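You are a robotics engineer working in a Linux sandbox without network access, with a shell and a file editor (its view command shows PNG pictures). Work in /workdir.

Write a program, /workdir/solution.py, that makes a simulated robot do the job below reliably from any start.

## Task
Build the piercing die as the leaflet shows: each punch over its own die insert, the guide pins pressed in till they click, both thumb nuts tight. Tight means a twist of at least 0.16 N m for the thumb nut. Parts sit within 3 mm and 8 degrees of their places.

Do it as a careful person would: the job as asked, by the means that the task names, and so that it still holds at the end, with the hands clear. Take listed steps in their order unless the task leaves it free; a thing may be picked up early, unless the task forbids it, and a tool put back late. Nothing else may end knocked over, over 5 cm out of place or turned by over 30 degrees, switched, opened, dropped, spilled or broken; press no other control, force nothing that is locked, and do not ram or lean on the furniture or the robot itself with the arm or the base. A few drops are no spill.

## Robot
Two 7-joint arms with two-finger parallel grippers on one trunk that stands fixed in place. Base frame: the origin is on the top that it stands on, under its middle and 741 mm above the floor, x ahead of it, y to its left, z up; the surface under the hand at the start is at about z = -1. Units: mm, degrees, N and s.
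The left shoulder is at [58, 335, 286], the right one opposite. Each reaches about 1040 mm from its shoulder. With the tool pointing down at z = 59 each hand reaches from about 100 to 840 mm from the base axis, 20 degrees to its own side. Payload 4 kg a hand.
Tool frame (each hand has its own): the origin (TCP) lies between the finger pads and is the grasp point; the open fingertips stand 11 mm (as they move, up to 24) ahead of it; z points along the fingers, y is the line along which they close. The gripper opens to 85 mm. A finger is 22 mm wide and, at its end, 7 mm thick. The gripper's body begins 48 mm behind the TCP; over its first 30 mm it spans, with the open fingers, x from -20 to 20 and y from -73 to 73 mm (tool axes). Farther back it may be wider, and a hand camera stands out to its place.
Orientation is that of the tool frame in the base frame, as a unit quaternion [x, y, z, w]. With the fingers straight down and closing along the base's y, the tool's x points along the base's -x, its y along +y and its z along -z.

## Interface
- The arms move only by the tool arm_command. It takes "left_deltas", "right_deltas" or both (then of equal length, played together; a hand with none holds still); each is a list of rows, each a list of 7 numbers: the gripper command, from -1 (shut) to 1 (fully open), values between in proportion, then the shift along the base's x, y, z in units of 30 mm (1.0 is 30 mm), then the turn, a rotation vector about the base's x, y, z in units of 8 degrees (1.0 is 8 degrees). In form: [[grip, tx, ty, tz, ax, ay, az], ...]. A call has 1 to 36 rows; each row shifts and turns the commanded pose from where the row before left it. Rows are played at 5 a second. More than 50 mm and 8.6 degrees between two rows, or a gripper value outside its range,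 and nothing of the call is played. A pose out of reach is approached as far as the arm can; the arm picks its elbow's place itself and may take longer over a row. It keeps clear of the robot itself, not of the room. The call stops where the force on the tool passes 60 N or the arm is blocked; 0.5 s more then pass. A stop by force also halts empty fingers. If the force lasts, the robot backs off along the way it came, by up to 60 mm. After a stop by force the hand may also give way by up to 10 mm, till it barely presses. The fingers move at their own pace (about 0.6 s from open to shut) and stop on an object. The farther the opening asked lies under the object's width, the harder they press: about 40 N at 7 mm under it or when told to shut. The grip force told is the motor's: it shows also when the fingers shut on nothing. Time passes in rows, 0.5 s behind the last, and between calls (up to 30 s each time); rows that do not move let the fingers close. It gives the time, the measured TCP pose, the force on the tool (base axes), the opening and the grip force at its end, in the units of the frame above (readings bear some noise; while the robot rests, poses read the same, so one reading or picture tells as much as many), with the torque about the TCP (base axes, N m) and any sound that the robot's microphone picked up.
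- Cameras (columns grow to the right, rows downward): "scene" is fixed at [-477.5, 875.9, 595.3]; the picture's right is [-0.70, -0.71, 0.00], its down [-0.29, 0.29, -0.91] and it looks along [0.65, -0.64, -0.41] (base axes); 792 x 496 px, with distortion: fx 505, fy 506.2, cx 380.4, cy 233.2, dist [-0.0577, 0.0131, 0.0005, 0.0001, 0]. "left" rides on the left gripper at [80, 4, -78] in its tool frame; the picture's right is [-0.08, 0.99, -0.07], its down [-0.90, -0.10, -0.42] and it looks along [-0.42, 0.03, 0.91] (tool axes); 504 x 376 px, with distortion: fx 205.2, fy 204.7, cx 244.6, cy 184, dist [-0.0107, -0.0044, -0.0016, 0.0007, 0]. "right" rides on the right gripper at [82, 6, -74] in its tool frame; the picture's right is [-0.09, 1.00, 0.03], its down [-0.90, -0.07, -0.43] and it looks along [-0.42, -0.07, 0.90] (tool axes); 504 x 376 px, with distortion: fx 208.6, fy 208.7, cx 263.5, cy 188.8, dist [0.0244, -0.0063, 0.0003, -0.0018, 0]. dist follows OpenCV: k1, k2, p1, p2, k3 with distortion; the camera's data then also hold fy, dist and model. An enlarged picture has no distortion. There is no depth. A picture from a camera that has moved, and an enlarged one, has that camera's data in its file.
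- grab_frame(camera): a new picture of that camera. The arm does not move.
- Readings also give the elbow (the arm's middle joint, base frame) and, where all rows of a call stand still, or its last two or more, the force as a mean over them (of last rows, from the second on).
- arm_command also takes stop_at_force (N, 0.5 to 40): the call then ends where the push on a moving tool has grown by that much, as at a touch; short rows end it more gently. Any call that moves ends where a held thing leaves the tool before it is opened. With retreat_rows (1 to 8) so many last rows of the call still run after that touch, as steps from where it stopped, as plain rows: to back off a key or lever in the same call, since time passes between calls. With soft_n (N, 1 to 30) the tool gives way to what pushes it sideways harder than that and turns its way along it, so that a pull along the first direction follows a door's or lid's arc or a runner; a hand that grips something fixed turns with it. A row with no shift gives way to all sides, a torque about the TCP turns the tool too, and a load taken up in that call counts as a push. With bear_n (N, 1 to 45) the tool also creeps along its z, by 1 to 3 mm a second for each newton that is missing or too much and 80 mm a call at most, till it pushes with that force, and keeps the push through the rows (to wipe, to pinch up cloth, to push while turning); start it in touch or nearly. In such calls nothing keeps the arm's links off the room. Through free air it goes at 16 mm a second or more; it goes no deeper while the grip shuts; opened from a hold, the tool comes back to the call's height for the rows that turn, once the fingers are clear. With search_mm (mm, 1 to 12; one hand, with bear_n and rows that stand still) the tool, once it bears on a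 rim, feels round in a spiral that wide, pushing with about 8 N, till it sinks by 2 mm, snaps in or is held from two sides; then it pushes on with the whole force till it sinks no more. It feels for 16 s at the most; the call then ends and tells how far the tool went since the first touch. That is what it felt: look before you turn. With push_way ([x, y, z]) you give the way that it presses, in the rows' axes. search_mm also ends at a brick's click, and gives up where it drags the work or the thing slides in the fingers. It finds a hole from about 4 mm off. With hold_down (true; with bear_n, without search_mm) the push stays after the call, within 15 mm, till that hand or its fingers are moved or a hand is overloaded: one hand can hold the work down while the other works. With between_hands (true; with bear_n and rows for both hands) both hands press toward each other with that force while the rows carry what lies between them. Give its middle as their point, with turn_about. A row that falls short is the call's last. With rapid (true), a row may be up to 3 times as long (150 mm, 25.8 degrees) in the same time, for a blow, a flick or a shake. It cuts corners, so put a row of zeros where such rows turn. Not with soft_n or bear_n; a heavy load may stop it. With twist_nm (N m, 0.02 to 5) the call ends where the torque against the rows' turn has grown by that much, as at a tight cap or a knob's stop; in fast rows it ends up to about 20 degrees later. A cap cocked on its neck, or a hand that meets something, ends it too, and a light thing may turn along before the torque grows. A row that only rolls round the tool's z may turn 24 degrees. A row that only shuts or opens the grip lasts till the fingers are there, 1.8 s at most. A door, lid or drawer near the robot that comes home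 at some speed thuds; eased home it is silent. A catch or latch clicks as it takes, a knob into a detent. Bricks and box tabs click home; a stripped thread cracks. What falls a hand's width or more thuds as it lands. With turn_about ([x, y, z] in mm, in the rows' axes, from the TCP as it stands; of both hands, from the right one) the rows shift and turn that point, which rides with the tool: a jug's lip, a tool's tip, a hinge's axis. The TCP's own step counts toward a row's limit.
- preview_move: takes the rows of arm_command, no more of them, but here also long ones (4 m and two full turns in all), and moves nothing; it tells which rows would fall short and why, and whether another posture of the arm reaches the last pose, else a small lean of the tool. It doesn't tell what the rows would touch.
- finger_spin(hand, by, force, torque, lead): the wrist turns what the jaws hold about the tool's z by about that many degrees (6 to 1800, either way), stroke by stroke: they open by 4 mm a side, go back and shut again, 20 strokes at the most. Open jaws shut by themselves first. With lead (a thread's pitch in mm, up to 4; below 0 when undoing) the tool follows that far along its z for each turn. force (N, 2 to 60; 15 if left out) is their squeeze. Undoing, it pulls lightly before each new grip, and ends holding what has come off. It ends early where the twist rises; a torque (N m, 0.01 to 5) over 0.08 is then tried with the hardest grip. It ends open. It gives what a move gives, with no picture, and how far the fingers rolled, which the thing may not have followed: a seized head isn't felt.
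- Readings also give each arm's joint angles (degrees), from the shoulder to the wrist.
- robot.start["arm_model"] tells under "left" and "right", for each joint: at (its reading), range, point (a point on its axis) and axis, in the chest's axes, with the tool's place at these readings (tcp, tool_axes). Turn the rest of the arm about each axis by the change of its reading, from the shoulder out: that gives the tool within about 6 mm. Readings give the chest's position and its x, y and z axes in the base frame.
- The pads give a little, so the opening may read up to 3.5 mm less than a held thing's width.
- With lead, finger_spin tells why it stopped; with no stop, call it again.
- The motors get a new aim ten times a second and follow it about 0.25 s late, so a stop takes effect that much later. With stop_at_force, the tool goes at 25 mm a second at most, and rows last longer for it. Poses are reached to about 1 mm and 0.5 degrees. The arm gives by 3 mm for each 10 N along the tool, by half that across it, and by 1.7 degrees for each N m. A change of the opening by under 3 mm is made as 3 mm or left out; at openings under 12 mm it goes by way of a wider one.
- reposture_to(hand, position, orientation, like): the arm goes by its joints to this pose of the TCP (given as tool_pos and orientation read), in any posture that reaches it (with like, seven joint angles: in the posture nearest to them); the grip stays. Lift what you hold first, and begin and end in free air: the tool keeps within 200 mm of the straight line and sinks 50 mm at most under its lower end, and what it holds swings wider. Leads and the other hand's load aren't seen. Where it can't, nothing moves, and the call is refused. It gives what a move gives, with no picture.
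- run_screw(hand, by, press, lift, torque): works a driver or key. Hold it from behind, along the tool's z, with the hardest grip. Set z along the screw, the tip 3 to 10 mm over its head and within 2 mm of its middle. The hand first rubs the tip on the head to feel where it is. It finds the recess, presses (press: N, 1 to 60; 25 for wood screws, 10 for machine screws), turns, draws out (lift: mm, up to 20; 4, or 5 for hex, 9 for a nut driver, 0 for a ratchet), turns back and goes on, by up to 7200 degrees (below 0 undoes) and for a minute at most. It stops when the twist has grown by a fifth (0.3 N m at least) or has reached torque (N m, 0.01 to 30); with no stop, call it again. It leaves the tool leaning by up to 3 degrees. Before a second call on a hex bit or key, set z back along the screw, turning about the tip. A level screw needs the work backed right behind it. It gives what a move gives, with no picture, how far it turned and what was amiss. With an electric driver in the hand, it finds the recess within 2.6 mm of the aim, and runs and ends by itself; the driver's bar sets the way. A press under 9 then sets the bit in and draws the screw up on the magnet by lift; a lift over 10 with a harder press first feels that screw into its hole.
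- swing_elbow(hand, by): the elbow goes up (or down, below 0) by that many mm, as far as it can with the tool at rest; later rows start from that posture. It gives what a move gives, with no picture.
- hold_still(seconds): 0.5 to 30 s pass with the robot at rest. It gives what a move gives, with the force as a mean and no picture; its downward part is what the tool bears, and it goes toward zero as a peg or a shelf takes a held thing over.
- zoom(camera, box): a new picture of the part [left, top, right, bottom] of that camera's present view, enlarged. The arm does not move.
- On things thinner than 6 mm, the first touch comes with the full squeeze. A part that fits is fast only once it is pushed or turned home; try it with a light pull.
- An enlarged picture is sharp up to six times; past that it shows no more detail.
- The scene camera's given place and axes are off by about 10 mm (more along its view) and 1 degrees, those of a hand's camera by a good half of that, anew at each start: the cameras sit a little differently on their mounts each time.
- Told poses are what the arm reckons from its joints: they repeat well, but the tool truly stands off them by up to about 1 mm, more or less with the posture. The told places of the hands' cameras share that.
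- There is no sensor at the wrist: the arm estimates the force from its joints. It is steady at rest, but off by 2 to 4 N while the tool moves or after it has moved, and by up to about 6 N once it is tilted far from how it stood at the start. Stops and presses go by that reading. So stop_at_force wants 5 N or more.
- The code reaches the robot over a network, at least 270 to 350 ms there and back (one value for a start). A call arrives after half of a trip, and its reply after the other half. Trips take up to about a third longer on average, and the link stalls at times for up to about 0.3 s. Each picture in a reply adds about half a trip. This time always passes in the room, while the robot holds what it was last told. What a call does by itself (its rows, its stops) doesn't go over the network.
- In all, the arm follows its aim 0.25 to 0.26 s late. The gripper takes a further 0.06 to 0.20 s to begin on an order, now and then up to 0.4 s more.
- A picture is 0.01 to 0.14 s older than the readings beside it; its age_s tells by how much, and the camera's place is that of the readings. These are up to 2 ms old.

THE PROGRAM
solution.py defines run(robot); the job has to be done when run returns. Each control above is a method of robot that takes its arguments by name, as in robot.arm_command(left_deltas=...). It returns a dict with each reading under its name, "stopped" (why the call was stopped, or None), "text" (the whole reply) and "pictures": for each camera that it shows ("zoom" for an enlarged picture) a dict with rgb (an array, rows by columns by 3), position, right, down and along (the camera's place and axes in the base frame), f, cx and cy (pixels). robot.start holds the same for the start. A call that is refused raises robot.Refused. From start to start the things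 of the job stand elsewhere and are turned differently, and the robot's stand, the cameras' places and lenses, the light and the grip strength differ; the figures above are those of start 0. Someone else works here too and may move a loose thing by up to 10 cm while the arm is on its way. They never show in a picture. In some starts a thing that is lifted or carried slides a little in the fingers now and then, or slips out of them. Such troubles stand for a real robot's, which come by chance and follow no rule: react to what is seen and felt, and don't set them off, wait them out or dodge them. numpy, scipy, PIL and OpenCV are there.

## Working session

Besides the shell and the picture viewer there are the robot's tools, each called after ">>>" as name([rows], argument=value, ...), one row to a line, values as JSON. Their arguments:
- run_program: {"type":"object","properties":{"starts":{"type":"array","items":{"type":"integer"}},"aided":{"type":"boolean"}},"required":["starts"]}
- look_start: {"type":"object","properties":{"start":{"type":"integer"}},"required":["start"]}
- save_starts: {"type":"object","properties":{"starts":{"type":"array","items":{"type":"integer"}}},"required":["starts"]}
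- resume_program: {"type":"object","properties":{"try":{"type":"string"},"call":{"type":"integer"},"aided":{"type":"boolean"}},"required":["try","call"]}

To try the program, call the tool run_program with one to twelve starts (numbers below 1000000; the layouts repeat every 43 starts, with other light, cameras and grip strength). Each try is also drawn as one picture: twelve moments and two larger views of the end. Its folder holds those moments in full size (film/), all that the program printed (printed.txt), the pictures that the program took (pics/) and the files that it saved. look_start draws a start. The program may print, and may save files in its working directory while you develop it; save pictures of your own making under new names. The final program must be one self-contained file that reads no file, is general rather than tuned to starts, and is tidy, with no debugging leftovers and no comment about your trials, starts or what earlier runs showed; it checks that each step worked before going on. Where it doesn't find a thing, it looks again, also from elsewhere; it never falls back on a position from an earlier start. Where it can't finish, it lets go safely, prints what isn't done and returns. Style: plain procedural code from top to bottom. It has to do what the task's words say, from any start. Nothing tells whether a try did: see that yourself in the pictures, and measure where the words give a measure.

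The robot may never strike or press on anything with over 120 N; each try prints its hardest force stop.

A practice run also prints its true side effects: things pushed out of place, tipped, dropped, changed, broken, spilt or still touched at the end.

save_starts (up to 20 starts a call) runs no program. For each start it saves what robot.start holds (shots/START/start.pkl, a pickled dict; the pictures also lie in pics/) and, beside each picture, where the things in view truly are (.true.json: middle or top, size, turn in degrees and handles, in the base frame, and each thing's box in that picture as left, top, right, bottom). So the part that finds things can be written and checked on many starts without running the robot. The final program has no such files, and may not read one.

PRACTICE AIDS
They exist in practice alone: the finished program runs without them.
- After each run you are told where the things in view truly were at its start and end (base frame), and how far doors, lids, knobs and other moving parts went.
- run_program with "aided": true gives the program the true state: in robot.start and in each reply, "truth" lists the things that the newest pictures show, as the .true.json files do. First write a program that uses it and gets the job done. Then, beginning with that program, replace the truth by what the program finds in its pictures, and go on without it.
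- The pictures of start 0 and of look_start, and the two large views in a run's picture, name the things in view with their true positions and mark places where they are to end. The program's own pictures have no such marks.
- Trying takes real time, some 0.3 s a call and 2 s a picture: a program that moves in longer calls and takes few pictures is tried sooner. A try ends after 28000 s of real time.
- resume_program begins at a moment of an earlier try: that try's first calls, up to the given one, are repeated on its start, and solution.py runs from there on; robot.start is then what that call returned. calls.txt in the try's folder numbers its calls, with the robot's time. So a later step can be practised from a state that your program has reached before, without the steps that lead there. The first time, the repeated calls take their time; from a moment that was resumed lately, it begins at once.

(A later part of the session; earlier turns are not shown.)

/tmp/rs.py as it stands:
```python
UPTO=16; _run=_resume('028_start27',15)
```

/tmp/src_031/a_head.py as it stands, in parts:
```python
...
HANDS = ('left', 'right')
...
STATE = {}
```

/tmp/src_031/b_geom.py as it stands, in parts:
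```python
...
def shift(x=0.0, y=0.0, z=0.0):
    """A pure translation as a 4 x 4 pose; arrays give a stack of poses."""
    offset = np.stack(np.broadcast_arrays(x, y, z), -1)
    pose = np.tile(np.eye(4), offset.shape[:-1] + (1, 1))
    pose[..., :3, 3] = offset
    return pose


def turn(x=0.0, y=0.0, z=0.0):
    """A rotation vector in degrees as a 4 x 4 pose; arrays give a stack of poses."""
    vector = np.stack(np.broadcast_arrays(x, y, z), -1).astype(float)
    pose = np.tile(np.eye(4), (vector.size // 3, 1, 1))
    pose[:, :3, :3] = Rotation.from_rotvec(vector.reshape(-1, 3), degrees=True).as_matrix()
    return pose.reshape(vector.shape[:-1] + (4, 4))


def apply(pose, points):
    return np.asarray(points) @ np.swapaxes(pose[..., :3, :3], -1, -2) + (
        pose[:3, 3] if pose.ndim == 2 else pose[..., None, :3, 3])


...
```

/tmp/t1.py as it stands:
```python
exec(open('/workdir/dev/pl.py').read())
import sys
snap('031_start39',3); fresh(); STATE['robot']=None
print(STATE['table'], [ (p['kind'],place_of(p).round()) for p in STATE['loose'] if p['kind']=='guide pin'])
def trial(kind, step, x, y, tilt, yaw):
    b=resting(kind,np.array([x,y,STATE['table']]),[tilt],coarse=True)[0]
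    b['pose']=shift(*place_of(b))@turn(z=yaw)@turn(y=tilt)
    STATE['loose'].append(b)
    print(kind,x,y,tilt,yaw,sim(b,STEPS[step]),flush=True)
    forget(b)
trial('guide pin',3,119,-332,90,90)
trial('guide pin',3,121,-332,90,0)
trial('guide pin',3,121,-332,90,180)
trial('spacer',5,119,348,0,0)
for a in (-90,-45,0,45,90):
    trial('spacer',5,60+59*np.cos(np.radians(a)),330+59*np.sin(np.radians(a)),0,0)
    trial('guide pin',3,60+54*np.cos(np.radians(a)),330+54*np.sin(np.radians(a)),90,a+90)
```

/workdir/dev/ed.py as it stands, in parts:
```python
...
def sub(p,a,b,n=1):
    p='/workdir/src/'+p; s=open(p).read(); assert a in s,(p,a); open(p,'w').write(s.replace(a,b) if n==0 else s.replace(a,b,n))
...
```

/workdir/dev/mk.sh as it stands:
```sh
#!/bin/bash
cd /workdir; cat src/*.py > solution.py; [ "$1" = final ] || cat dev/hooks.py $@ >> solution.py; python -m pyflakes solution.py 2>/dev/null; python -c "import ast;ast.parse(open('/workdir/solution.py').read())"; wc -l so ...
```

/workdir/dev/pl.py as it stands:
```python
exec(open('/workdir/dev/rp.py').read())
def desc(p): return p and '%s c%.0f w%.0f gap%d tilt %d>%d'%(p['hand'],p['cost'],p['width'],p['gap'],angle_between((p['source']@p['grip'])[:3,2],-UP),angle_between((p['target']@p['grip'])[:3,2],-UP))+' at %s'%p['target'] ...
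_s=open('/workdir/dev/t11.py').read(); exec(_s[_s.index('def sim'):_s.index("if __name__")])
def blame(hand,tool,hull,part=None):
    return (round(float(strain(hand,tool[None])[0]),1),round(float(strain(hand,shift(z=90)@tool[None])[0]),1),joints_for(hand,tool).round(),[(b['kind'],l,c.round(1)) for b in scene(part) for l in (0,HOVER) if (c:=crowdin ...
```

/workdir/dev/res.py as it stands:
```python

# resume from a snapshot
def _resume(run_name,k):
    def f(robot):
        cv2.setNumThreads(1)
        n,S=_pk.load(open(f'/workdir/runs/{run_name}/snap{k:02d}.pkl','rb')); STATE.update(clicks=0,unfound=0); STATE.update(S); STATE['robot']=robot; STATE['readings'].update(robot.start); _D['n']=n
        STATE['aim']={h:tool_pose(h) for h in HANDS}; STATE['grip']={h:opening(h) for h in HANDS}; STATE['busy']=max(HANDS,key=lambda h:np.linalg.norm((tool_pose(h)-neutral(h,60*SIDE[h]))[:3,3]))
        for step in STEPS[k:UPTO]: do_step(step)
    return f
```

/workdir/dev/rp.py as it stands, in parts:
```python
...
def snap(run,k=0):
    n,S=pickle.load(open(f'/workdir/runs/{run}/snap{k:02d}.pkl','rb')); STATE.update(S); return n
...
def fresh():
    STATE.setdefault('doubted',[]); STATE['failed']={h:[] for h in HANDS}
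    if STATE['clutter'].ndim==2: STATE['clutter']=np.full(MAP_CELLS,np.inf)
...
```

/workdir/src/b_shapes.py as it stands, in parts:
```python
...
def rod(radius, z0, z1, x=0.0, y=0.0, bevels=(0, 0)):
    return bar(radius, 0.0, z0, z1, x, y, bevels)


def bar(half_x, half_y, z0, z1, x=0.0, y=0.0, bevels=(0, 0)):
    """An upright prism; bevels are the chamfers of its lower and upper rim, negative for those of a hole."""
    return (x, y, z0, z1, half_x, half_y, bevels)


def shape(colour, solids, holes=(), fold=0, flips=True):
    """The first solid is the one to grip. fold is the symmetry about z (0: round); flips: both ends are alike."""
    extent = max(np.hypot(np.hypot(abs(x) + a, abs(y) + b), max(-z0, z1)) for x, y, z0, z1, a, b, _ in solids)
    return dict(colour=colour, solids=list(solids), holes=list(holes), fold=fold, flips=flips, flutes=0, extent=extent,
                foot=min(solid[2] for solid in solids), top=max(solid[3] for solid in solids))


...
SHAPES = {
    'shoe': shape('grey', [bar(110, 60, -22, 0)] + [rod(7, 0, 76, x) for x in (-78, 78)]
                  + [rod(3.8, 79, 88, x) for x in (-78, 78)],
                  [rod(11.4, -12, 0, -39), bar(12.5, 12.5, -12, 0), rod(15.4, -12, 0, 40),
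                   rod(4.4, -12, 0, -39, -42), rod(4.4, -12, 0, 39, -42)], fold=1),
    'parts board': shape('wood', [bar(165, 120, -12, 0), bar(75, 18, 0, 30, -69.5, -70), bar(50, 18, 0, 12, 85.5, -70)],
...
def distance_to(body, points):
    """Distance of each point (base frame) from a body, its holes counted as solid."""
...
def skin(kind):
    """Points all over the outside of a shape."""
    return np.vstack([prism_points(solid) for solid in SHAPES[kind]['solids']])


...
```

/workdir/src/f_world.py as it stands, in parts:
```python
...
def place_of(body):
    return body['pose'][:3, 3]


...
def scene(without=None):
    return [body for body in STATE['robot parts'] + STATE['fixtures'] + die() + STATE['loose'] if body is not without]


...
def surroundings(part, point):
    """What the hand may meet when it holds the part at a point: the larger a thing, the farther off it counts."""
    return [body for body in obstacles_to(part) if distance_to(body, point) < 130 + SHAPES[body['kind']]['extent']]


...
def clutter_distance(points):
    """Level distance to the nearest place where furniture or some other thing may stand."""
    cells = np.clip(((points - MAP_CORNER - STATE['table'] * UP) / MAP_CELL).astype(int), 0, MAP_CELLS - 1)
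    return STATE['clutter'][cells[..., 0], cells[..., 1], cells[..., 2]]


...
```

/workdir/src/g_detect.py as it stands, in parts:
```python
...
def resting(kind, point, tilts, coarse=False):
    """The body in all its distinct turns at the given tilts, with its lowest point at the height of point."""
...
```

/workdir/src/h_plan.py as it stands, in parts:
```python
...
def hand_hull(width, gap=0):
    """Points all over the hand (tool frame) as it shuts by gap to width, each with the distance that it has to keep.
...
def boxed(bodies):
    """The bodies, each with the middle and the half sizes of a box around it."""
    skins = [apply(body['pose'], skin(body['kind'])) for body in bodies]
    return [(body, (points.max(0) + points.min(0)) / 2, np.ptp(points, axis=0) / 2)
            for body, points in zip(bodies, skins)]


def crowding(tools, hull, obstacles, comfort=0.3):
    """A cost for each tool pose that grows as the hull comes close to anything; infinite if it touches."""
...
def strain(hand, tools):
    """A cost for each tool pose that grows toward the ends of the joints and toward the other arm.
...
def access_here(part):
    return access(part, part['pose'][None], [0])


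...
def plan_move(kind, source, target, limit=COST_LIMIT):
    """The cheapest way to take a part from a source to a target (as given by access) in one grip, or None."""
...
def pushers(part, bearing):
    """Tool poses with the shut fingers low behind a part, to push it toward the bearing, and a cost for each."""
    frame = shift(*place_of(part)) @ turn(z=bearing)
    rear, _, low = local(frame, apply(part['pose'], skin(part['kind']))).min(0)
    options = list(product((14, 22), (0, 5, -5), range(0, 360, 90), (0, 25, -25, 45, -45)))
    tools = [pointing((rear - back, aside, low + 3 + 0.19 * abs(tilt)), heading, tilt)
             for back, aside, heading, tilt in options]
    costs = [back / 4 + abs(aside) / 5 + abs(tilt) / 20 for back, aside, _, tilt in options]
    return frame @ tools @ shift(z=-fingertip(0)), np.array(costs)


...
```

```bash
cd /workdir; cat > /tmp/t2.py <<'EOF'
exec(open('/workdir/dev/pl.py').read())
snap('031_start39',3); fresh(); STATE['robot']=None
def mk(kind,x,y,tilt,yaw):
    b=resting(kind,np.array([x,y,STATE['table']]),[tilt],coarse=True)[0]
    b['pose']=shift(*place_of(b))@turn(z=yaw)@turn(y=tilt); return b
print([(b['kind'],place_of(b).round()) for b in scene()])
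for part in (mk('guide pin',119,-332,90,90),mk('guide pin',98.2,291.8,90,45)):
    others, start = surroundings(part, place_of(part)), place_of(part)
    tall = [body for body in others if SHAPES[body['kind']]['extent'] > 250]
    core, obstacles, hull = apply(part['pose'], 0.7 * skin(part['kind'])), boxed(others), hand_hull(0)
    for bearing in range(0,360,15):
        length=35
        path = np.linspace(0, length * turn(z=bearing)[:3, 0], 5)[1:]
        swept, end = core + 0.8 * path[:, None], start + 0.8 * path[-1]
        cornered = any(distance_to(body, end) < min(60, distance_to(body, start)) for body in tall)
        hit=min(distance_to(other, swept).min() for other in others) == 0
        tools, costs = pushers(part, bearing)
        c0=crowding(tools,hull,obstacles); c1=sum(crowding(shift(*o)@tools,hull,obstacles) for o in path)
        ok=np.isfinite(c0+c1)
        print(bearing,cornered,hit,clutter_distance(end),np.isfinite(c0).sum(),ok.sum(),[ (np.isfinite(strain(h,tools))&ok).sum() for h in HANDS])
EOF
python /tmp/t2.py
```

```text
[('post', array([0., 0., 0.])), ('arm base', array([ 60., 330.,   0.])), ('arm base', array([  60., -330.,    0.])), ('parts board', array([364., 141.,   9.])), ('plate board', array([ 336., -545.,    8.])), ('leaflet', array([ 489., -211.,    4.])), ('leaflet foot', array([ 489., -211.,   -3.])), ('shoe', array([ 295., -243.,   20.])), ('small insert', array([ 274., -209.,   19.])), ('square insert', array([ 295., -243.,   19.])), ('large insert', array([ 316., -277.,   19.])), ('stripper plate', array([ 455., -543.,   20.])), ('backing plate', array([ 267., -547.,   20.])), ('spring', array([434., 249.,  21.])), ('spring', array([ 222., -519.,   21.])), ('holder plate', array([ 347., -546.,   21.])), ('spacer', array([515., 249.,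  17.])), ('spacer', array([146.,  60.,   5.])), ('thumb nut', array([331., 134.,  16.])), ('thumb nut', array([ 157., -423.,    4.])), ('large punch', array([351.,  -3.,  24.])), ('square punch', array([255., 157.,  35.])), ('small punch', array([178., 120.,  24.])), ('collar', array([253., 260.,  15.])), ('guide pin', array([486., 122.,  16.])), ('guide pin', array([416.,  34.,  16.])), ('collar', array([  69., -454.,    3.]))]
0 False False 266.48706436157227 0 0 [np.int64(0), np.int64(0)]
15 False False 262.34405517578125 0 0 [np.int64(0), np.int64(0)]
30 False False 255.49755096435547 0 0 [np.int64(0), np.int64(0)]
45 False False 248.6510467529297 0 0 [np.int64(0), np.int64(0)]
60 False False 241.8045425415039 0 0 [np.int64(0), np.int64(0)]
75 False False 234.95803833007812 0 0 [np.int64(0), np.int64(0)]
90 False False 225.40803909301758 7 0 [np.int64(0), np.int64(0)]
105 True False 220.63302993774414 3 0 [np.int64(0), np.int64(0)]
120 True True 217.92953491210938 10 0 [np.int64(0), np.int64(0)]
135 True True 210.45103073120117 14 0 [np.int64(0), np.int64(0)]
150 True True 207.74751663208008 15 0 [np.int64(0), np.int64(0)]
165 True True 209.81903076171875 12 0 [np.int64(0), np.int64(0)]
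180 True True 213.96202087402344 12 0 [np.int64(0), np.int64(0)]
195 True True 216.0335350036621 13 0 [np.int64(0), np.int64(0)]
210 True True 220.1765251159668 16 0 [np.int64(0), np.int64(0)]
225 True True 222.8800392150879 16 0 [np.int64(0), np.int64(0)]
240 True True 230.3585433959961 16 0 [np.int64(0), np.int64(0)]
255 False False 235.1335334777832 6 0 [np.int64(0), np.int64(0)]
270 False False 239.90854263305664 1 0 [np.int64(0), np.int64(0)]
285 False False 249.4585418701172 0 0 [np.int64(0), np.int64(0)]
300 False False 254.23355102539062 0 0 [np.int64(0), np.int64(0)]
315 False False 261.0800552368164 0 0 [np.int64(0), np.int64(0)]
330 False False 267.9265594482422 0 0 [np.int64(0), np.int64(0)]
345 False False 268.5585594177246 0 0 [np.int64(0), np.int64(0)]
0 False False 80.08649826049805 0 0 [np.int64(0), np.int64(0)]
15 False False 78.01499843597412 0 0 [np.int64(0), np.int64(0)]
30 False False 78.64699840545654 1 0 [np.int64(0), np.int64(0)]
45 False False 81.35049819946289 4 0 [np.int64(0), np.int64(0)]
60 False True 84.05400276184082 0 0 [np.int64(0), np.int64(0)]
75 True True 88.8290023803711 1 0 [np.int64(0), np.int64(0)]
90 True True 98.37900161743164 15 0 [np.int64(0), np.int64(0)]
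105 True True 103.15400123596191 24 0 [np.int64(0), np.int64(0)]
120 True True 112.70400047302246 13 0 [np.int64(0), np.int64(0)]
135 True True 119.55049514770508 12 0 [np.int64(0), np.int64(0)]
150 True True 126.39699935913086 12 0 [np.int64(0), np.int64(0)]
165 True True 130.5399990081787 12 0 [np.int64(0), np.int64(0)]
180 True True 132.61149406433105 18 0 [np.int64(0), np.int64(0)]
195 True True 136.75450325012207 16 0 [np.int64(0), np.int64(0)]
210 False True 138.82600784301758 5 0 [np.int64(0), np.int64(0)]
225 False False 136.1225128173828 1 0 [np.int64(0), np.int64(0)]
240 False False 133.41901779174805 0 0 [np.int64(0), np.int64(0)]
255 False False 125.94052314758301 0 0 [np.int64(0), np.int64(0)]
270 False False 121.16552352905273 0 0 [np.int64(0), np.int64(0)]
285 False False 114.31901931762695 0 0 [np.int64(0), np.int64(0)]
300 False False 107.47251510620117 0 0 [np.int64(0), np.int64(0)]
315 False False 100.62601089477539 0 0 [np.int64(0), np.int64(0)]
330 False False 93.77950668334961 0 0 [np.int64(0), np.int64(0)]
345 False False 86.93300247192383 0 0 [np.int64(0), np.int64(0)]
```

```bash
cd /workdir; cat > /tmp/e2.py <<'EOF'
exec(open('/workdir/dev/ed.py').read())
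sub('h_plan.py', "range(0, 360, 90), (0, 25, -25, 45, -45)))", "range(0, 360, 90), (0, 20, -20, 37, -37, 55)))")
EOF
python /tmp/e2.py; dev/mk.sh; python /tmp/t1.py
```

```text
2035 solution.py
-2.665010152984877 [('guide pin', array([486., 122.,  16.])), ('guide pin', array([416.,  34.,  16.]))]
guide pin 119 -332 90 90 SHOVE [ -0. -55.   0.] > via t90 +1 right c22 w26 gap5 tilt 45>0 at [340. 220.] > right c18 w14 gap12 tilt 52>38 at [ 238. -231.] 35s
guide pin 121 -332 90 0 via t90 +1 right c24 w14 gap12 tilt 38>38 at [420. 140.] > right c17 w14 gap12 tilt 52>38 at [ 238. -231.] 18s
guide pin 121 -332 90 180 SHOVE [ -0. -55.   0.] > via t90 +0 right c20 w14 gap5 tilt 45>45 at [420. 140.] > via t90 +0 right c4 w14 gap12 tilt 0>0 at [ 400. -100.] > right c20 w14 gap12 tilt 52>38 at [ 238. -231.] 48s
spacer 119 348 0 0 SHOVE [ 27.5  -47.63   0.  ] > left c12 w24 gap12 tilt 38>38 at [ 254. -176.] 19s
spacer 60.00000000000001 271.0 0 0 SHOVE [-33.81  -9.06   0.  ] > SHOVE None 18s
guide pin 60.0 276.0 90 0 SHOVE None 14s
spacer 101.7193000900063 288.2806999099937 0 0 left c15 w24 gap12 tilt 38>38 at [ 254. -176.] 6s
guide pin 98.18376618407356 291.81623381592647 90 45 SHOVE None 14s
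spacer 119.0 330.0 0 0 left c69 w24 gap12 tilt 38>38 at [ 254. -176.] 9s
guide pin 114.0 330.0 90 90 SHOVE None 14s
spacer 101.7193000900063 371.7193000900063 0 0 left c69 w24 gap5 tilt 38>38 at [ 254. -176.] 9s
guide pin 98.18376618407356 368.18376618407353 90 135 SHOVE None 14s
spacer 60.00000000000001 389.0 0 0 left c18 w24 gap12 tilt 38>38 at [ 254. -176.] 6s
guide pin 60.0 384.0 90 180 SHOVE None 14s
```

```bash
cd /workdir; cat > /tmp/e2.py <<'EOF'
exec(open('/workdir/dev/ed.py').read())
sub('h_plan.py', "range(0, 360, 90), (0, 20, -20, 37, -37, 55)))", "range(0, 360, 90), (0, 25, -25, -37, 45, -45, 60)))")
EOF
python /tmp/e2.py; grep -n "range(0, 360, 90)" src/h_plan.py; diff -rq src /tmp/src_031; dev/mk.sh; python /tmp/t1.py
```

```text
229:    options = list(product((14, 22), (0, 5, -5), range(0, 360, 90), (0, 25, -25, -37, 45, -45, 60)))
Files src/b_shapes.py and /tmp/src_031/b_shapes.py differ
Files src/f_world.py and /tmp/src_031/f_world.py differ
Files src/g_detect.py and /tmp/src_031/g_detect.py differ
Files src/h_plan.py and /tmp/src_031/h_plan.py differ
Files src/i_move.py and /tmp/src_031/i_move.py differ
2035 solution.py
-2.665010152984877 [('guide pin', array([486., 122.,  16.])), ('guide pin', array([416.,  34.,  16.]))]
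guide pin 119 -332 90 90 SHOVE [ -0. -55.   0.] > via t90 +1 right c22 w26 gap5 tilt 45>0 at [340. 220.] > right c18 w14 gap12 tilt 52>38 at [ 238. -231.] 35s
guide pin 121 -332 90 0 via t90 +1 right c24 w14 gap12 tilt 38>38 at [420. 140.] > right c17 w14 gap12 tilt 52>38 at [ 238. -231.] 18s
guide pin 121 -332 90 180 SHOVE [ -0. -55.   0.] > via t90 +0 right c20 w14 gap5 tilt 45>45 at [420. 140.] > via t90 +0 right c4 w14 gap12 tilt 0>0 at [ 400. -100.] > right c20 w14 gap12 tilt 52>38 at [ 238. -231.] 50s
spacer 119 348 0 0 SHOVE [ 27.5  -47.63   0.  ] > left c12 w24 gap12 tilt 38>38 at [ 254. -176.] 20s
spacer 60.00000000000001 271.0 0 0 SHOVE [-33.81  -9.06   0.  ] > SHOVE None 19s
guide pin 60.0 276.0 90 0 SHOVE None 15s
spacer 101.7193000900063 288.2806999099937 0 0 left c15 w24 gap12 tilt 38>38 at [ 254. -176.] 6s
guide pin 98.18376618407356 291.81623381592647 90 45 SHOVE [38.89 38.89  0.  ] > SHOVE [17.5  30.31  0.  ] > SHOVE [ 9.06 33.81  0.  ] > via t90 +1 left c65 w14 gap12 tilt 38>38 at [420. 140.] > right c17 w14 gap12 tilt 52>38 at [ 238. -231.] 82s
spacer 119.0 330.0 0 0 left c69 w24 gap12 tilt 38>38 at [ 254. -176.] 9s
guide pin 114.0 330.0 90 90 SHOVE [ 0. 55.  0.] > SHOVE [33.81 -9.06  0.  ] > SHOVE [ 9.06 33.81  0.  ] > via t90 +1 left c51 w14 gap12 tilt 38>38 at [420. 140.] > right c17 w14 gap12 tilt 52>38 at [ 238. -231.] 74s
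spacer 101.7193000900063 371.7193000900063 0 0 left c69 w24 gap5 tilt 38>38 at [ 254. -176.] 8s
guide pin 98.18376618407356 368.18376618407353 90 135 SHOVE [ 24.75 -24.75   0.  ] > SHOVE [ 0. 35.  0.] > SHOVE [33.81 -9.06  0.  ] > SHOVE [ 17.5  -30.31   0.  ] > SHOVE [-9.06 33.81  0.  ] 99s
spacer 60.00000000000001 389.0 0 0 left c18 w24 gap12 tilt 38>38 at [ 254. -176.] 6s
guide pin 60.0 384.0 90 180 SHOVE [35.  0.  0.] > SHOVE [-53.13  14.24   0.  ] > via t90 +1 left c16 w26 gap12 tilt 45>0 at [ 400. -100.] > via t90 +0 left c3 w14 gap12 tilt 0>0 at [ 400. -100.] > right c20 w14 gap12 tilt 52>38 at [ 238. -231.] 58s
```

```bash
cd /workdir; cat dev/rs.sh; cat dev/lg.sh; W=170 dev/lg.sh 031_start39 505 530 | head -50
```

```text
#!/bin/bash
# rs.sh run k upto [extra files]: builds a solution.py that resumes at step k
cd /workdir; echo "UPTO=$3; _run=_resume('$1',$2)" > /tmp/rs.py; dev/mk.sh dev/res.py /tmp/rs.py $4
n=$(python -c "
import pickle;print(pickle.load(open('runs/$1/snap%02d.pkl'%$2,'rb'))[0])")
r=$(awk -v n=$n '/REFUSED/ && $1+0<n' runs/$1/log.txt | wc -l); t=$(awk -v n=$n '$1==n{print $2; exit}' runs/$1/log.txt); echo "n $n refused $r time $t"; grep -B1 -A1 " $t s" runs/$1/calls.txt
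#!/bin/bash
# lg.sh run_start from to
awk -v a=${2:-0} -v b=${3:-99999} '$1+0>=a && $1+0<=b && $1 ~ /^[0-9]/ {$2=""; print}' /workdir/runs/$1/log.txt | sed -E "s/np.float64//g; s/array//g; s/stopped in row [0-9]+ \((left|right) hand\): //; s/the force on the tool changed by as much.*/TOUCH/; s/; the commanded pose.*//; s/the (left|right) tool went since the first touch/went/; s/'stop_at_force': /saf/; s/, / /g; s/ +/ /g; s/locate_shoe \((v[0-9]+)\) \(.*\) ->/shoe \1/; s/ t0.0//g; s/ M -?[0-9.]+ w/ w/; s/it sank and bears.*/SANK/; s/recheck <[^>]*>/recheck/" | grep -v "travel .* True\|> pick_up\|< lower\|> lower\|< press\|> line_up\|< line_up -> True\|< do_step" | cut -c1-${W:-170}
521 locate_shoe (v459 v475 v483 v467) -> True <shoe [294.8 -242.6 19.5 h-58.5] m0.84/9330>
521 find_parts (v426 v434 v442 v450) (guide pin) (20 -962.6) (680 417.4) -> () missing []
521 < seek -> None cpu10
521 > set_aside <guide pin [118.6 -331.9 4.3 t90.0 h38.6] m0.78/384> fn
521 access_to_spot <guide pin [118.6 -331.9 4.3 t90.0 h38.6] m0.78/384> fn inf -> None cpu10
521 < set_aside -> False cpu10
521 > shove <guide pin [118.6 -331.9 4.3 t90.0 h38.6] m0.78/384>
521 plan_shove <guide pin [118.6 -331.9 4.3 t90.0 h38.6] m0.78/384> -> (right [133.5 -361.7 26.0 t135.0 h-15.0] [ 9.1 33.8 0. ]) cpu2
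521 REFUSED reposture_to it found no way there; nothing moved
523 . arm {} [138.3 -362.9 97.1] F [-1.3 0.0 1.7] w 8.0 right hand out of reach approached as far as the arm can: row 29 (row 29: the arm would meet the robot's body; sho
524 . arm {saf8} [138.7 -363.1 97.0] F [-1.3 0.0 1.4] w 8.0
524 travel right [133.5 -361.7 68.0 t135.0 h-15.0] -> False
524 < shove -> True cpu2
524 > set_aside <guide pin [118.6 -331.9 4.3 t90.0 h38.6] m0.78/384> fn
524 access_to_spot <guide pin [118.6 -331.9 4.3 t90.0 h38.6] m0.78/384> fn inf -> None cpu11
524 < set_aside -> False cpu11
524 > shove <guide pin [118.6 -331.9 4.3 t90.0 h38.6] m0.78/384>
524 plan_shove <guide pin [118.6 -331.9 4.3 t90.0 h38.6] m0.78/384> -> (right [133.5 -361.7 26.0 t135.0 h-15.0] [ 9.1 33.8 0. ]) cpu2
525 . arm {saf12} [138.2 -363.9 86.8] F [-2.3 1.1 0.1] w 8.0 right hand out of reach approached as far as the arm can: row 2 (row 2: the arm would meet the robot's body; 
525 travel right [133.5 -361.7 68.0 t135.0 h-15.0] -> False
525 < shove -> True cpu2
525 > set_aside <guide pin [118.6 -331.9 4.3 t90.0 h38.6] m0.78/384> fn
525 access_to_spot <guide pin [118.6 -331.9 4.3 t90.0 h38.6] m0.78/384> fn inf -> None cpu12
525 < set_aside -> False cpu12
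525 > shove <guide pin [118.6 -331.9 4.3 t90.0 h38.6] m0.78/384>
525 plan_shove <guide pin [118.6 -331.9 4.3 t90.0 h38.6] m0.78/384> -> (right [133.5 -361.7 26.0 t135.0 h-15.0] [ 9.1 33.8 0. ]) cpu2
526 . arm {saf12} [138.2 -363.9 86.9] F [-2.2 0.9 0.2] w 8.0 right hand out of reach approached as far as the arm can: row 1 (row 1: the arm would meet the robot's body; 
526 travel right [133.5 -361.7 68.0 t135.0 h-15.0] -> False
526 < shove -> True cpu2
526 > set_aside <guide pin [118.6 -331.9 4.3 t90.0 h38.6] m0.78/384> fn
526 access_to_spot <guide pin [118.6 -331.9 4.3 t90.0 h38.6] m0.78/384> fn inf -> None cpu11
526 < set_aside -> False cpu11
526 > shove <guide pin [118.6 -331.9 4.3 t90.0 h38.6] m0.78/384>
526 plan_shove <guide pin [118.6 -331.9 4.3 t90.0 h38.6] m0.78/384> -> (right [133.5 -361.7 26.0 t135.0 h-15.0] [ 9.1 33.8 0. ]) cpu2
527 . arm {saf12} [138.2 -363.9 86.9] F [-2.2 1.0 0.2] w 8.0 right hand out of reach approached as far as the arm can: row 1 (row 1: the arm would meet the robot's body; 
527 travel right [133.5 -361.7 68.0 t135.0 h-15.0] -> False
527 < shove -> True cpu2
527 > set_aside <guide pin [118.6 -331.9 4.3 t90.0 h38.6] m0.78/384> fn
527 access_to_spot <guide pin [118.6 -331.9 4.3 t90.0 h38.6] m0.78/384> fn inf -> None cpu10
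527 < set_aside -> False cpu10
527 > shove <guide pin [118.6 -331.9 4.3 t90.0 h38.6] m0.78/384>
527 plan_shove <guide pin [118.6 -331.9 4.3 t90.0 h38.6] m0.78/384> -> (right [133.5 -361.7 26.0 t135.0 h-15.0] [ 9.1 33.8 0. ]) cpu2
528 . arm {saf12} [138.1 -363.9 86.9] F [-2.0 1.0 0.2] w 8.0 right hand out of reach approached as far as the arm can: row 1 (row 1: the arm would meet the robot's body; 
528 travel right [133.5 -361.7 68.0 t135.0 h-15.0] -> False
528 < shove -> True cpu2
528 > set_aside <guide pin [118.6 -331.9 4.3 t90.0 h38.6] m0.78/384> fn
528 access_to_spot <guide pin [118.6 -331.9 4.3 t90.0 h38.6] m0.78/384> fn inf -> None cpu10
528 < set_aside -> False cpu10
528 > shove <guide pin [118.6 -331.9 4.3 t90.0 h38.6] m0.78/384>
528 plan_shove <guide pin [118.6 -331.9 4.3 t90.0 h38.6] m0.78/384> -> (right [133.5 -361.7 26.0 t135.0 h-15.0] [ 9.1 33.8 0. ]) cpu2
```

```bash
cd /workdir; cat dev/res.py; dev/rs.sh 031_start39 3 5; sed -n '518,524p' runs/031_start39/calls.txt; grep -c REFUSED runs/031_start42/log.txt; grep -n REFUSED runs/031_start42/log.txt | head -3 | cut -c1-150;  W=170 dev/lg.sh 031_start42 700 735 | head -24
```

```text
# resume from a snapshot
def _resume(run_name,k):
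    def f(robot):
        cv2.setNumThreads(1)
        n,S=_pk.load(open(f'/workdir/runs/{run_name}/snap{k:02d}.pkl','rb')); STATE.update(clicks=0,unfound=0); STATE.update(S); STATE['robot']=robot; STATE['readings'].update(robot.start); _D['n']=n
        STATE['aim']={h:tool_pose(h) for h in HANDS}; STATE['grip']={h:opening(h) for h in HANDS}; STATE['busy']=max(HANDS,key=lambda h:np.linalg.norm((tool_pose(h)-neutral(h,60*SIDE[h]))[:3,3]))
        for step in STEPS[k:UPTO]: do_step(step)
    return f
2045 solution.py
n 330 refused 0 time 593.9
327 592.0 s arm_command
328 593.9 s arm_command
329 594.2 s zoom
518 864.6 s zoom
519 865.1 s zoom
520 865.7 s zoom
521 866.3 s zoom
522 891.7 s arm_command
523 893.3 s arm_command
524 910.2 s arm_command
3
570: 732 1250.4     REFUSED reposture_to it found no way there; nothing moved
601: 759 1304.3     REFUSED reposture_to it found no way there; nothing moved
632: 786 1366.0     REFUSED reposture_to it found no way there; nothing moved
701 . arm {saf8} [122.2 444.9 25.8] F [-0.4 0.1 0.5] w 35.6
702 recheck (v699 v702) -> True <spacer [109.2 444.7 7.0 t0.2 h-0.4] m0.84/492>
705 < pick_up -> <plan left c16.5 w24 gap12 grip[1.4 -0.0 23.5 t142.0 h-0.0] target[185.2 -17.4 31.9 h-22.3]> cpu2
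706 . arm {} [122.7 443.7 209.4] F [-1.4 0.3 -1.3] w 0.0 heard: thud the held thing left the tool
706 travel left [197.3 -22.3 161.9 t142.0 h-22.3] -> False
706 < line_up -> False
706 > put_down left ([109.3 444.8 7.1 t0.3 h-0.3])
708 < put_down -> None
708 < fit_part -> False cpu2
708 > seek
732 locate_shoe (v726 v718 v710) -> False <shoe [262.5 -7.4 20.9 h-172.6] m0.64/1624>
732 find_parts (v710 v718 v726) (spacer) (-70.2 223.8) (289.8 663.8) 0.5 -> () missing []
732 < seek -> None cpu2
732 > fit_part <spacer [120.3 347.4 5.7 h-0.0] m0.69/622> (spacer (78 0 8) 89) fn
732 REFUSED reposture_to it found no way there; nothing moved
734 . arm {} [139.5 355.3 106.3] F [0.2 1.4 -0.3] w 8.1 left hand out of reach approached as far as the arm can: row 28 (row 28: the arm would meet the robot's body; shor
735 . arm {saf8} [139.6 355.0 105.2] F [-0.6 1.4 0.1] w 8.1
735 travel left [130.5 350.2 69.3 t142.0 h15.0] -> False
735 < pick_up -> None
735 < fit_part -> False
735 > seek
```

>>> resume_program(try="031_start39", call=521)

```text
start 39: the program ran to its end; ended at 4778 s after 2605 calls; force stops 0; side effects: none; picture: runs/034_start39/film.png
truly, at the start (base frame, mm): die shoe middle [295.0, -243.0, 53.0], turned -58.0 degrees; small round die insert middle [172.0, 184.0, 9.0], turned 108.0 degrees; square die insert middle [296.0, 0.0, 9.0], turned -140.0 degrees; square piercing punch middle [255.0, 157.0, 36.0], turned 119.0 degrees; large round die insert middle [183.0, -559.0, 21.0], turned 129.0 degrees; large round piercing punch middle [350.0, -3.0, 24.0], turned -91.0 degrees; pillar spacer middle [514.0, 248.0, 18.0], turned 41.0 degrees; urethane spring middle [433.0, 248.0, 22.0], turned 63.0 degrees; stripper plate middle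 [455.0, -543.0, 22.0], turned 65.0 degrees; punch holder plate middle [347.0, -546.0, 23.0], turned 83.0 degrees; backing plate middle [267.0, -547.0, 22.0], turned 83.0 degrees; guide pin middle [485.0, 121.0, 17.0], turned 129.0 degrees; thumb nut middle [330.0, 134.0, 17.0], turned -148.0 degrees; guide pin middle [415.0, 34.0, 17.0], turned 125.0 degrees; piercing die leaflet middle [585.0, -217.0, 130.0], turned -93.0 degrees; shop rag middle [590.0, 547.0, 168.0], its own corners [[544.0, 615.0, 160.0], [614.0, 623.0, 161.0], [711.0, 527.0, 186.0], [544.0, 428.0, 162.0]], 53% lying open
truly, at the end (base frame, mm): die shoe middle [295.0, -243.0, 53.0], turned -58.0 degrees; square die insert middle [295.0, -243.0, 19.0], turned 122.0 degrees; square piercing punch middle [255.0, 157.0, 36.0], turned 119.0 degrees; large round die insert middle [316.0, -277.0, 19.0], turned -76.0 degrees; large round piercing punch middle [350.0, -3.0, 24.0], turned -91.0 degrees; pillar spacer middle [514.0, 248.0, 18.0], turned 41.0 degrees; urethane spring middle [433.0, 248.0, 22.0], turned 63.0 degrees; pillar collar middle [69.0, -455.0, 4.0], turned 46.0 degrees; urethane spring middle [222.0, -519.0, 22.0], turned -59.0 degrees; stripper plate middle [455.0, -543.0, 22.0], turned 65.0 degrees; punch holder plate middle [347.0, -546.0, 23.0], turned 83.0 degrees; backing plate middle [267.0, -547.0, 22.0], turned 83.0 degrees; guide pin middle [238.0, -231.0, 23.0], turned 9.0 degrees; thumb nut middle [330.0, 134.0, 17.0], turned -148.0 degrees; guide pin middle [115.0, -319.0, 4.0], turned 32.0 degrees; thumb nut middle [157.0, -424.0, 5.0], turned -121.0 degrees
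f
    for step in STEPS[k:UPTO]: do_step(step)
                               ~~~~~~~^^^^^^
  File "solution.py", line 1995, in g
    try: r=f(*a,**k)
           ~^^^^^^^^
  File "solution.py", line 1918, in do_step
    raise RuntimeError(f'no {kind} was found')
RuntimeError: no guide pin was found
```

```bash
cd /workdir; W=200 dev/lg.sh 034_start39 0 99999 | grep -v "locate_shoe\|find_parts\|shoe v\|< set_aside\|access_to_spot\|seek" | head -120
```

```text
330 > do_step (guide pin (-39 -42 3) 0)
330 > set_aside <guide pin [415.6 34.2 15.8 t90.0 h-149.1] m0.71/579> fn 27.0
333 . arm {saf12} [422.4 22.8 77.0] F [-0.3 0.4 0.0] w 22.4
335 recheck (v335) -> False <guide pin [415.6 34.2 15.8 t90.0 h-149.1] m0.71/579>
335 < pick_up -> None
409 > set_aside <guide pin [118.9 -331.3 4.3 t90.0 h-141.3] m0.89/151> fn
409 > shove <guide pin [118.9 -331.3 4.3 t90.0 h-141.3] m0.89/151>
409 plan_shove <guide pin [118.9 -331.3 4.3 t90.0 h-141.3] m0.89/151> -> (right [131.3 -360.5 26.7 t143.0 h-15.0] [ 9.1 33.8 0. ]) cpu7
411 . arm {saf12} [161.2 -367.8 68.6] F [-2.4 1.8 2.2] w 8.0
413 . arm {saf8} [130.7 -359.2 27.1] F [-0.4 3.0 0.5] w 0.0
414 . arm {saf8} [141.1 -325.8 27.9] F [0.1 1.8 1.0] w 0.0
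416 < shove -> True cpu7
441 > set_aside <guide pin [118.2 -314.0 4.3 t90.0 h-104.5] m0.77/471> fn
441 > shove <guide pin [118.2 -314.0 4.3 t90.0 h-104.5] m0.77/471>
441 plan_shove <guide pin [118.2 -314.0 4.3 t90.0 h-104.5] m0.77/471> -> (right [130.3 -283.4 26.7 t143.0 h15.0] [ 14.2 -53.1 0. ]) cpu2
443 . arm {saf12} [160.9 -275.3 68.6] F [-1.2 1.4 1.3] w 60.4
445 . arm {saf8} [130.4 -283.9 27.5] F [-3.0 2.5 1.5] w 0.0
446 . arm {saf8} [143.8 -337.1 27.7] F [-2.5 2.1 -1.1] w 0.0
448 < shove -> True cpu2
571 > set_aside <guide pin [119.7 -336.9 4.3 t90.0 h57.5] m0.79/463> fn
571 > shove <guide pin [119.7 -336.9 4.3 t90.0 h57.5] m0.79/463>
571 plan_shove <guide pin [119.7 -336.9 4.3 t90.0 h57.5] m0.79/463> -> (right [145.0 -318.1 26.7 t143.0 h-15.0] [ -9.1 -33.8 0. ]) cpu4
573 . arm {saf12} [175.5 -326.6 69.1] F [-1.0 1.8 -0.2] w 60.4
575 . arm {saf8} [144.9 -317.5 27.1] F [-1.3 0.5 0.3] w 0.0
576 . arm {saf8} [136.3 -348.3 28.5] F [0.8 0.7 2.4] w 0.0 TOUCH
577 . arm {saf8} [135.3 -350.7 29.1] F [1.2 2.3 3.3] w 0.0
579 < shove -> True cpu4
604 > set_aside <guide pin [115.5 -347.7 4.3 t90.0 h-160.0] m0.72/307> fn
604 > shove <guide pin [115.5 -347.7 4.3 t90.0 h-160.0] m0.72/307>
604 plan_shove <guide pin [115.5 -347.7 4.3 t90.0 h-160.0] m0.72/307> -> (right [125.4 -386.5 26.7 t143.0 h-15.0] [ 9.1 33.8 0. ]) cpu4
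606 . arm {saf12} [155.6 -394.8 69.1] F [-1.6 1.5 0.2] w 60.4
608 . arm {saf8} [125.6 -385.3 27.1] F [-1.7 1.5 -0.2] w 0.0
609 . arm {saf8} [135.0 -352.3 27.3] F [-2.0 1.6 1.4] w 0.0
611 < shove -> True cpu4
636 > set_aside <guide pin [116.9 -332.6 4.3 t90.0 h-152.6] m0.68/436> fn
636 > shove <guide pin [116.9 -332.6 4.3 t90.0 h-152.6] m0.68/436>
636 plan_shove <guide pin [116.9 -332.6 4.3 t90.0 h-152.6] m0.68/436> -> (right [136.5 -368.0 26.7 t143.0 h-0.0] [ 0. 35. 0.]) cpu3
638 . arm {saf12} [168.3 -368.0 68.9] F [-1.1 1.8 -0.2] w 60.0
640 . arm {saf8} [135.9 -367.8 27.5] F [-2.4 1.1 -0.6] w 0.0
641 . arm {saf8} [135.6 -333.3 27.5] F [-1.6 1.1 -0.9] w 0.0
643 < shove -> True cpu3
668 > set_aside <guide pin [114.7 -318.7 4.3 t90.0 h31.6] m0.69/442> fn
668 > shove <guide pin [114.7 -318.7 4.3 t90.0 h31.6] m0.69/442>
668 plan_shove <guide pin [114.7 -318.7 4.3 t90.0 h31.6] m0.69/442> -> (None None None)
668 < shove -> False
692 > set_aside <guide pin [114.8 -318.6 4.3 t90.0 h31.8] m0.72/448> fn
692 > shove <guide pin [114.8 -318.6 4.3 t90.0 h31.8] m0.72/448>
692 plan_shove <guide pin [114.8 -318.6 4.3 t90.0 h31.8] m0.72/448> -> (None None None)
692 < shove -> False
716 > set_aside <guide pin [114.8 -318.6 4.3 t90.0 h31.9] m0.69/447> fn
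716 > shove <guide pin [114.8 -318.6 4.3 t90.0 h31.9] m0.69/447>
716 plan_shove <guide pin [114.8 -318.6 4.3 t90.0 h31.9] m0.69/447> -> (None None None)
716 < shove -> False
740 > set_aside <guide pin [115.0 -318.6 4.3 t90.0 h-148.9] m0.66/460> fn
740 > shove <guide pin [115.0 -318.6 4.3 t90.0 h-148.9] m0.66/460>
740 plan_shove <guide pin [115.0 -318.6 4.3 t90.0 h-148.9] m0.66/460> -> (None None None)
740 < shove -> False
764 > set_aside <guide pin [114.9 -318.6 4.3 t90.0 h31.7] m0.72/451> fn
764 > shove <guide pin [114.9 -318.6 4.3 t90.0 h31.7] m0.72/451>
764 plan_shove <guide pin [114.9 -318.6 4.3 t90.0 h31.7] m0.72/451> -> (None None None)
764 < shove -> False
788 > set_aside <guide pin [114.8 -318.6 4.3 t90.0 h31.6] m0.71/450> fn
788 > shove <guide pin [114.8 -318.6 4.3 t90.0 h31.6] m0.71/450>
788 plan_shove <guide pin [114.8 -318.6 4.3 t90.0 h31.6] m0.71/450> -> (None None None)
788 < shove -> False
934 > set_aside <guide pin [114.9 -318.8 4.3 t90.0 h31.7] m0.77/297> fn
934 > shove <guide pin [114.9 -318.8 4.3 t90.0 h31.7] m0.77/297>
934 plan_shove <guide pin [114.9 -318.8 4.3 t90.0 h31.7] m0.77/297> -> (None None None)
934 < shove -> False
1080 > set_aside <guide pin [115.0 -318.5 4.3 t90.0 h-148.4] m0.76/301> fn
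1080 > shove <guide pin [115.0 -318.5 4.3 t90.0 h-148.4] m0.76/301>
1080 plan_shove <guide pin [115.0 -318.5 4.3 t90.0 h-148.4] m0.76/301> -> (None None None)
1080 < shove -> False
1226 > set_aside <guide pin [114.8 -318.5 4.3 t90.0 h31.8] m0.78/298> fn
1226 > shove <guide pin [114.8 -318.5 4.3 t90.0 h31.8] m0.78/298>
1226 plan_shove <guide pin [114.8 -318.5 4.3 t90.0 h31.8] m0.78/298> -> (None None None)
1226 < shove -> False
1624 > set_aside <guide pin [114.8 -318.7 4.3 t90.0 h31.3] m0.73/448> fn
1624 > shove <guide pin [114.8 -318.7 4.3 t90.0 h31.3] m0.73/448>
1624 plan_shove <guide pin [114.8 -318.7 4.3 t90.0 h31.3] m0.73/448> -> (None None None)
1624 < shove -> False
2022 > set_aside <guide pin [485.7 121.6 15.8 t90.0 h61.3] m0.72/603> fn
2025 . arm {saf12} [492.0 117.6 77.7] F [0.2 0.9 -2.1] w 44.4
2027 recheck (v2027) -> True <guide pin [485.2 123.3 15.8 t90.0 h61.4] m0.88/144>
2029 . arm {saf8} [492.3 120.1 35.1] F [0.8 0.7 -1.8] w 26.4
2030 recheck (v2027 v2030) -> True <guide pin [486.0 123.0 17.5 t89.9 h-21.5] m0.92/285>
2033 < pick_up -> <plan left c3.2 w14 gap12 grip[-7.3 -0.0 20.0 t90.0 h-0.0] target[220.0 -20.0 4.8 t90.0 h-70.3]>
2033 > put_down left ([220.0 -20.0 4.8 t90.0 h-70.3] [485.2 123.3 15.8 t90.0 h-124.2])
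2036 . arm {saf12} [226.8 -22.6 64.5] F [-0.9 1.4 -0.6] w 13.6
2037 check_grip left -> True <guide pin [-7.5 0.2 18.0 t90.2 h0.0] m1.03/82>
2038 . arm {saf12} [226.6 -21.8 56.5] F [-0.8 0.3 -1.7] w 13.6
2039 check_grip left -> True <guide pin [-7.5 0.5 18.0 t90.1 h0.0] m1.02/81>
2040 . arm {saf6} [227.1 -23.1 23.2] F [0.8 1.2 -1.1] w 13.6 TOUCH
2041 . arm {saf6} [227.1 -23.2 23.2] F [0.8 1.2 -1.2] w 13.6 TOUCH
2043 < put_down -> None
2441 > fit_part <guide pin [220.0 -20.8 5.2 t89.9 h-59.5] m1.02/81> (guide pin (-39 -42 3) 0) fn
2443 . arm {saf12} [234.3 -26.9 68.6] F [-0.4 3.6 0.6] w 60.0
2445 recheck (v2445) -> True <guide pin [219.8 -21.9 4.3 t90.0 h-112.8] m0.88/138>
2447 . arm {saf8} [234.4 -27.7 25.0] F [-1.7 3.4 0.0] w 26.0
2448 recheck (v2445 v2448) -> True <guide pin [219.9 -22.0 4.3 t90.0 h-112.2] m0.84/243>
2451 < pick_up -> <plan right c23.9 w14 gap12 grip[-0.7 -0.0 26.5 t128.0 h-0.0] target[238.9 -231.4 28.6 h2.5]>
2454 . arm {saf12} [259.7 -230.5 72.8] F [-1.2 3.6 1.7] w 14.0
2455 check_grip right -> True <guide pin [-0.5 -0.3 26.0 t127.9 h-0.0] m0.83/63>
2457 . arm {saf12} [259.4 -230.5 53.5] F [-2.3 3.1 0.9] w 14.0
2458 check_grip right -> True <guide pin [-1.1 -0.1 25.8 t127.9 h-0.0] m0.98/61>
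2461 . arm {saf9} [260.3 -230.5 45.9] F [-1.1 2.9 5.5] w 14.0
2462 . arm {'bear_n': 10 'soft_n': 2} [260.1 -230.5 44.4] F [-0.6 2.7 9.7] w 14.0
2464 . arm {saf9} [260.3 -230.5 44.3] F [-0.7 2.6 9.7] w 14.0
2468 seen_in_place (guide pin (-39 -42 3) 0) 6.5 -> <guide pin [-38.9 -42.0 8.6 t2.2 h-0.0] m0.99/127>
2468 > press <guide pin [-38.9 -42.0 8.6 t2.2 h-0.0] m0.99/127> (10 16 22 28)
2472 . arm {saf12} [239.4 -231.3 107.8] F [-0.8 0.1 0.1] w 21.2
2475 . arm {saf12} [238.9 -232.6 71.2] F [-0.8 -1.2 -0.9] w 0.0
2476 . arm {saf7} [239.3 -232.8 65.7] F [-0.8 0.5 0.8] w 0.0 TOUCH
2477 . arm {saf7} [239.4 -233.1 65.7] F [-1.2 1.8 5.3] w 0.0
2478 . arm {'bear_n': 10 'soft_n': 2} [239.4 -233.4 65.7] F [-1.4 1.9 10.0] w 0.0
2479 . arm {'bear_n': 16 'soft_n': 2} [239.1 -233.3 64.8] F [-1.0 3.1 15.0] w 0.0
2480 . arm {'bear_n': 22 'soft_n': 2} [237.7 -232.1 59.9] F [-1.2 3.0 18.6] w 0.0 heard: snap
2485 seen_in_place (guide pin (-39 -42 3) 0) 6.5 -> <guide pin [-39.1 -42.0 3.5 t0.3 h0.0] m1.10/118>
2485 < fit_part -> True cpu2
2485 > do_step (guide pin (39 -42 3) 0)
```

```bash
cd /workdir; cat > /tmp/t3.py <<'EOF'
exec(open('/workdir/dev/pl.py').read())
import sys
snap('031_start39',3); fresh(); STATE['robot']=None
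r,R,Z=map(float,sys.argv[1:4])
SHAPES['arm base zone']=shape('white', [rod(r, -12, Z), rod(R, Z, 360), bar(15, 32, 0, 130, -45)], fold=1)
for x,y,h in ((118.9,-331.3,38.7),(118.2,-314,75.5),(119.7,-336.9,57.5),(115.5,-347.7,20),(116.9,-332.6,27.4),(114.8,-318.6,31.6)):
    out=[]
    for yaw in (h,h+180):
        b=dict(kind='guide pin',pose=shift(x,y,4.3)@turn(z=yaw)@turn(y=90))
        here=access_here(b); out.append(desc(plan_move('guide pin',here,here,140)))
    print(x,y,h,out,flush=True)
EOF
python /tmp/t3.py 47 60 25 > /tmp/o1 & python /tmp/t3.py 43 60 25 > /tmp/o2; wait; cat /tmp/o1 /tmp/o2; ls runs | tail -5; cat runs/032*/printed.txt runs/033*/printed.txt | cut -c1-200 | head -90
```

```text
118.9 -331.3 38.7 [None, None]
118.2 -314 75.5 [None, None]
119.7 -336.9 57.5 [None, None]
115.5 -347.7 20 [None, None]
116.9 -332.6 27.4 [None, None]
114.8 -318.6 31.6 [None, None]
118.9 -331.3 38.7 [None, None]
118.2 -314 75.5 [None, None]
119.7 -336.9 57.5 [None, None]
115.5 -347.7 20 [None, None]
116.9 -332.6 27.4 [None, None]
114.8 -318.6 31.6 [None, None]
031_start41
031_start42
032_start35
033_start35
034_start39
0 38 0.3796358108520508 dict_keys(['stopped', 'right hand would fall short', 'pictures']) right hand would fall short: row 13, 14, 15, 16, 17, 18, 19 (row 13: the arm would meet the robot's body; shor
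0 52 0.32030773162841797 dict_keys(['stopped', 'every row is in reach', 'pictures']) every row is in reach
36 38 0.34633731842041016 dict_keys(['stopped', 'right hand would fall short', 'pictures']) right hand would fall short: row 13, 14, 15, 16, 17, 18, 19 (row 13: the arm would meet the robot's body; sh
36 52 0.23491311073303223 dict_keys(['stopped', 'every row is in reach', 'pictures']) every row is in reach
right (60, -330) -60 1 12 ?2joint  ?2joint  ?2joint  ?3joint  133 150 150
right (60, -330) -60 1 25 ?16joint  ?18joint  ?19joint  85 87 98 116
right (60, -330) -60 1 38 62 66 66 66 66 66 65
right (60, -330) -60 1 48 - 65 65 65 65 65 60
right (60, -330) -60 1 60 - 63 63 63 63 63 59
right (60, -330) -60 -1 12 ?2joint  ?2joint  ?2joint  ?7joint  ?17joint  83 80
right (60, -330) -60 -1 25 ?20joint  ?21joint  ?23joint  ?26joint  68 68 64
right (60, -330) -60 -1 38 50 66 66 66 66 66 61
right (60, -330) -60 -1 48 - 65 65 65 65 65 60
right (60, -330) -60 -1 60 - 63 63 63 63 63 59
right (60, -330) 0 1 12 ?2joint  ?2joint  ?2joint  ?3joint  133 150 150
right (60, -330) 0 1 25 ?16joint  ?18joint  ?19joint  85 87 98 116
right (60, -330) 0 1 38 61 66 66 66 66 66 65
right (60, -330) 0 1 48 - 65 65 65 65 65 59
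right (60, -330) 0 1 60 - 63 63 63 63 63 58
right (60, -330) -110 1 12 ?2joint  ?2joint  ?2joint  ?3joint  133 150 150
right (60, -330) -110 1 25 ?17joint  ?18joint  ?20joint  84 84 98 115
right (60, -330) -110 1 38 57 63 63 63 63 65 64
right (60, -330) -110 1 48 - 62 62 62 62 62 57
right (60, -330) -110 1 60 - 60 60 60 60 60 55
left (60, -330) 50 1 12 123 123 123 127* 132* 135* 123*
left (60, -330) 50 1 25 88 88 90 94* 99* 101* 86*
left (60, -330) 50 1 38 57 63 63 63* 65* 70* 63*
left (60, -330) 50 1 48 - 61 61 61 61 61 62*
left (60, -330) 50 1 60 - 60 60 60 60 60 60*
left (60, -330) 50 -1 12 85 85 85 85 90* 95* 94*
left (60, -330) 50 -1 25 58 64 64 64 64* 69* 65*
left (60, -330) 50 -1 38 46 63 63 63 63 63 63*
left (60, -330) 50 -1 48 - 61 61 61 61 61 62*
left (60, -330) 50 -1 60 - 60 60 60 60 60 60*
right (0, 0) -20 1 12 75 69 64 57 47 - -
right (0, 0) -20 1 25 53 62 49 - - - -
right (0, 0) -20 1 38 48 60 49 - - - -
right (0, 0) -20 1 48 - 59 49 - - - -
right (0, 0) -20 1 60 - 57 50 - - - -
right (0, 0) -20 -1 12 58 63 48 - - - -
right (0, 0) -20 -1 25 53 62 49 - - - -
right (0, 0) -20 -1 38 48 60 49 - - - -
right (0, 0) -20 -1 48 - 59 49 - - - -
right (0, 0) -20 -1 60 - 57 50 - - - -
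right (0, 0) 15 1 12 75 69 65 57 47 - -
right (0, 0) 15 1 25 54 63 50 - - - -
right (0, 0) 15 1 38 48 61 50 - - - -
right (0, 0) 15 1 48 - 60 51 - - - -
right (0, 0) 15 1 60 - 58 51 - - - -
```

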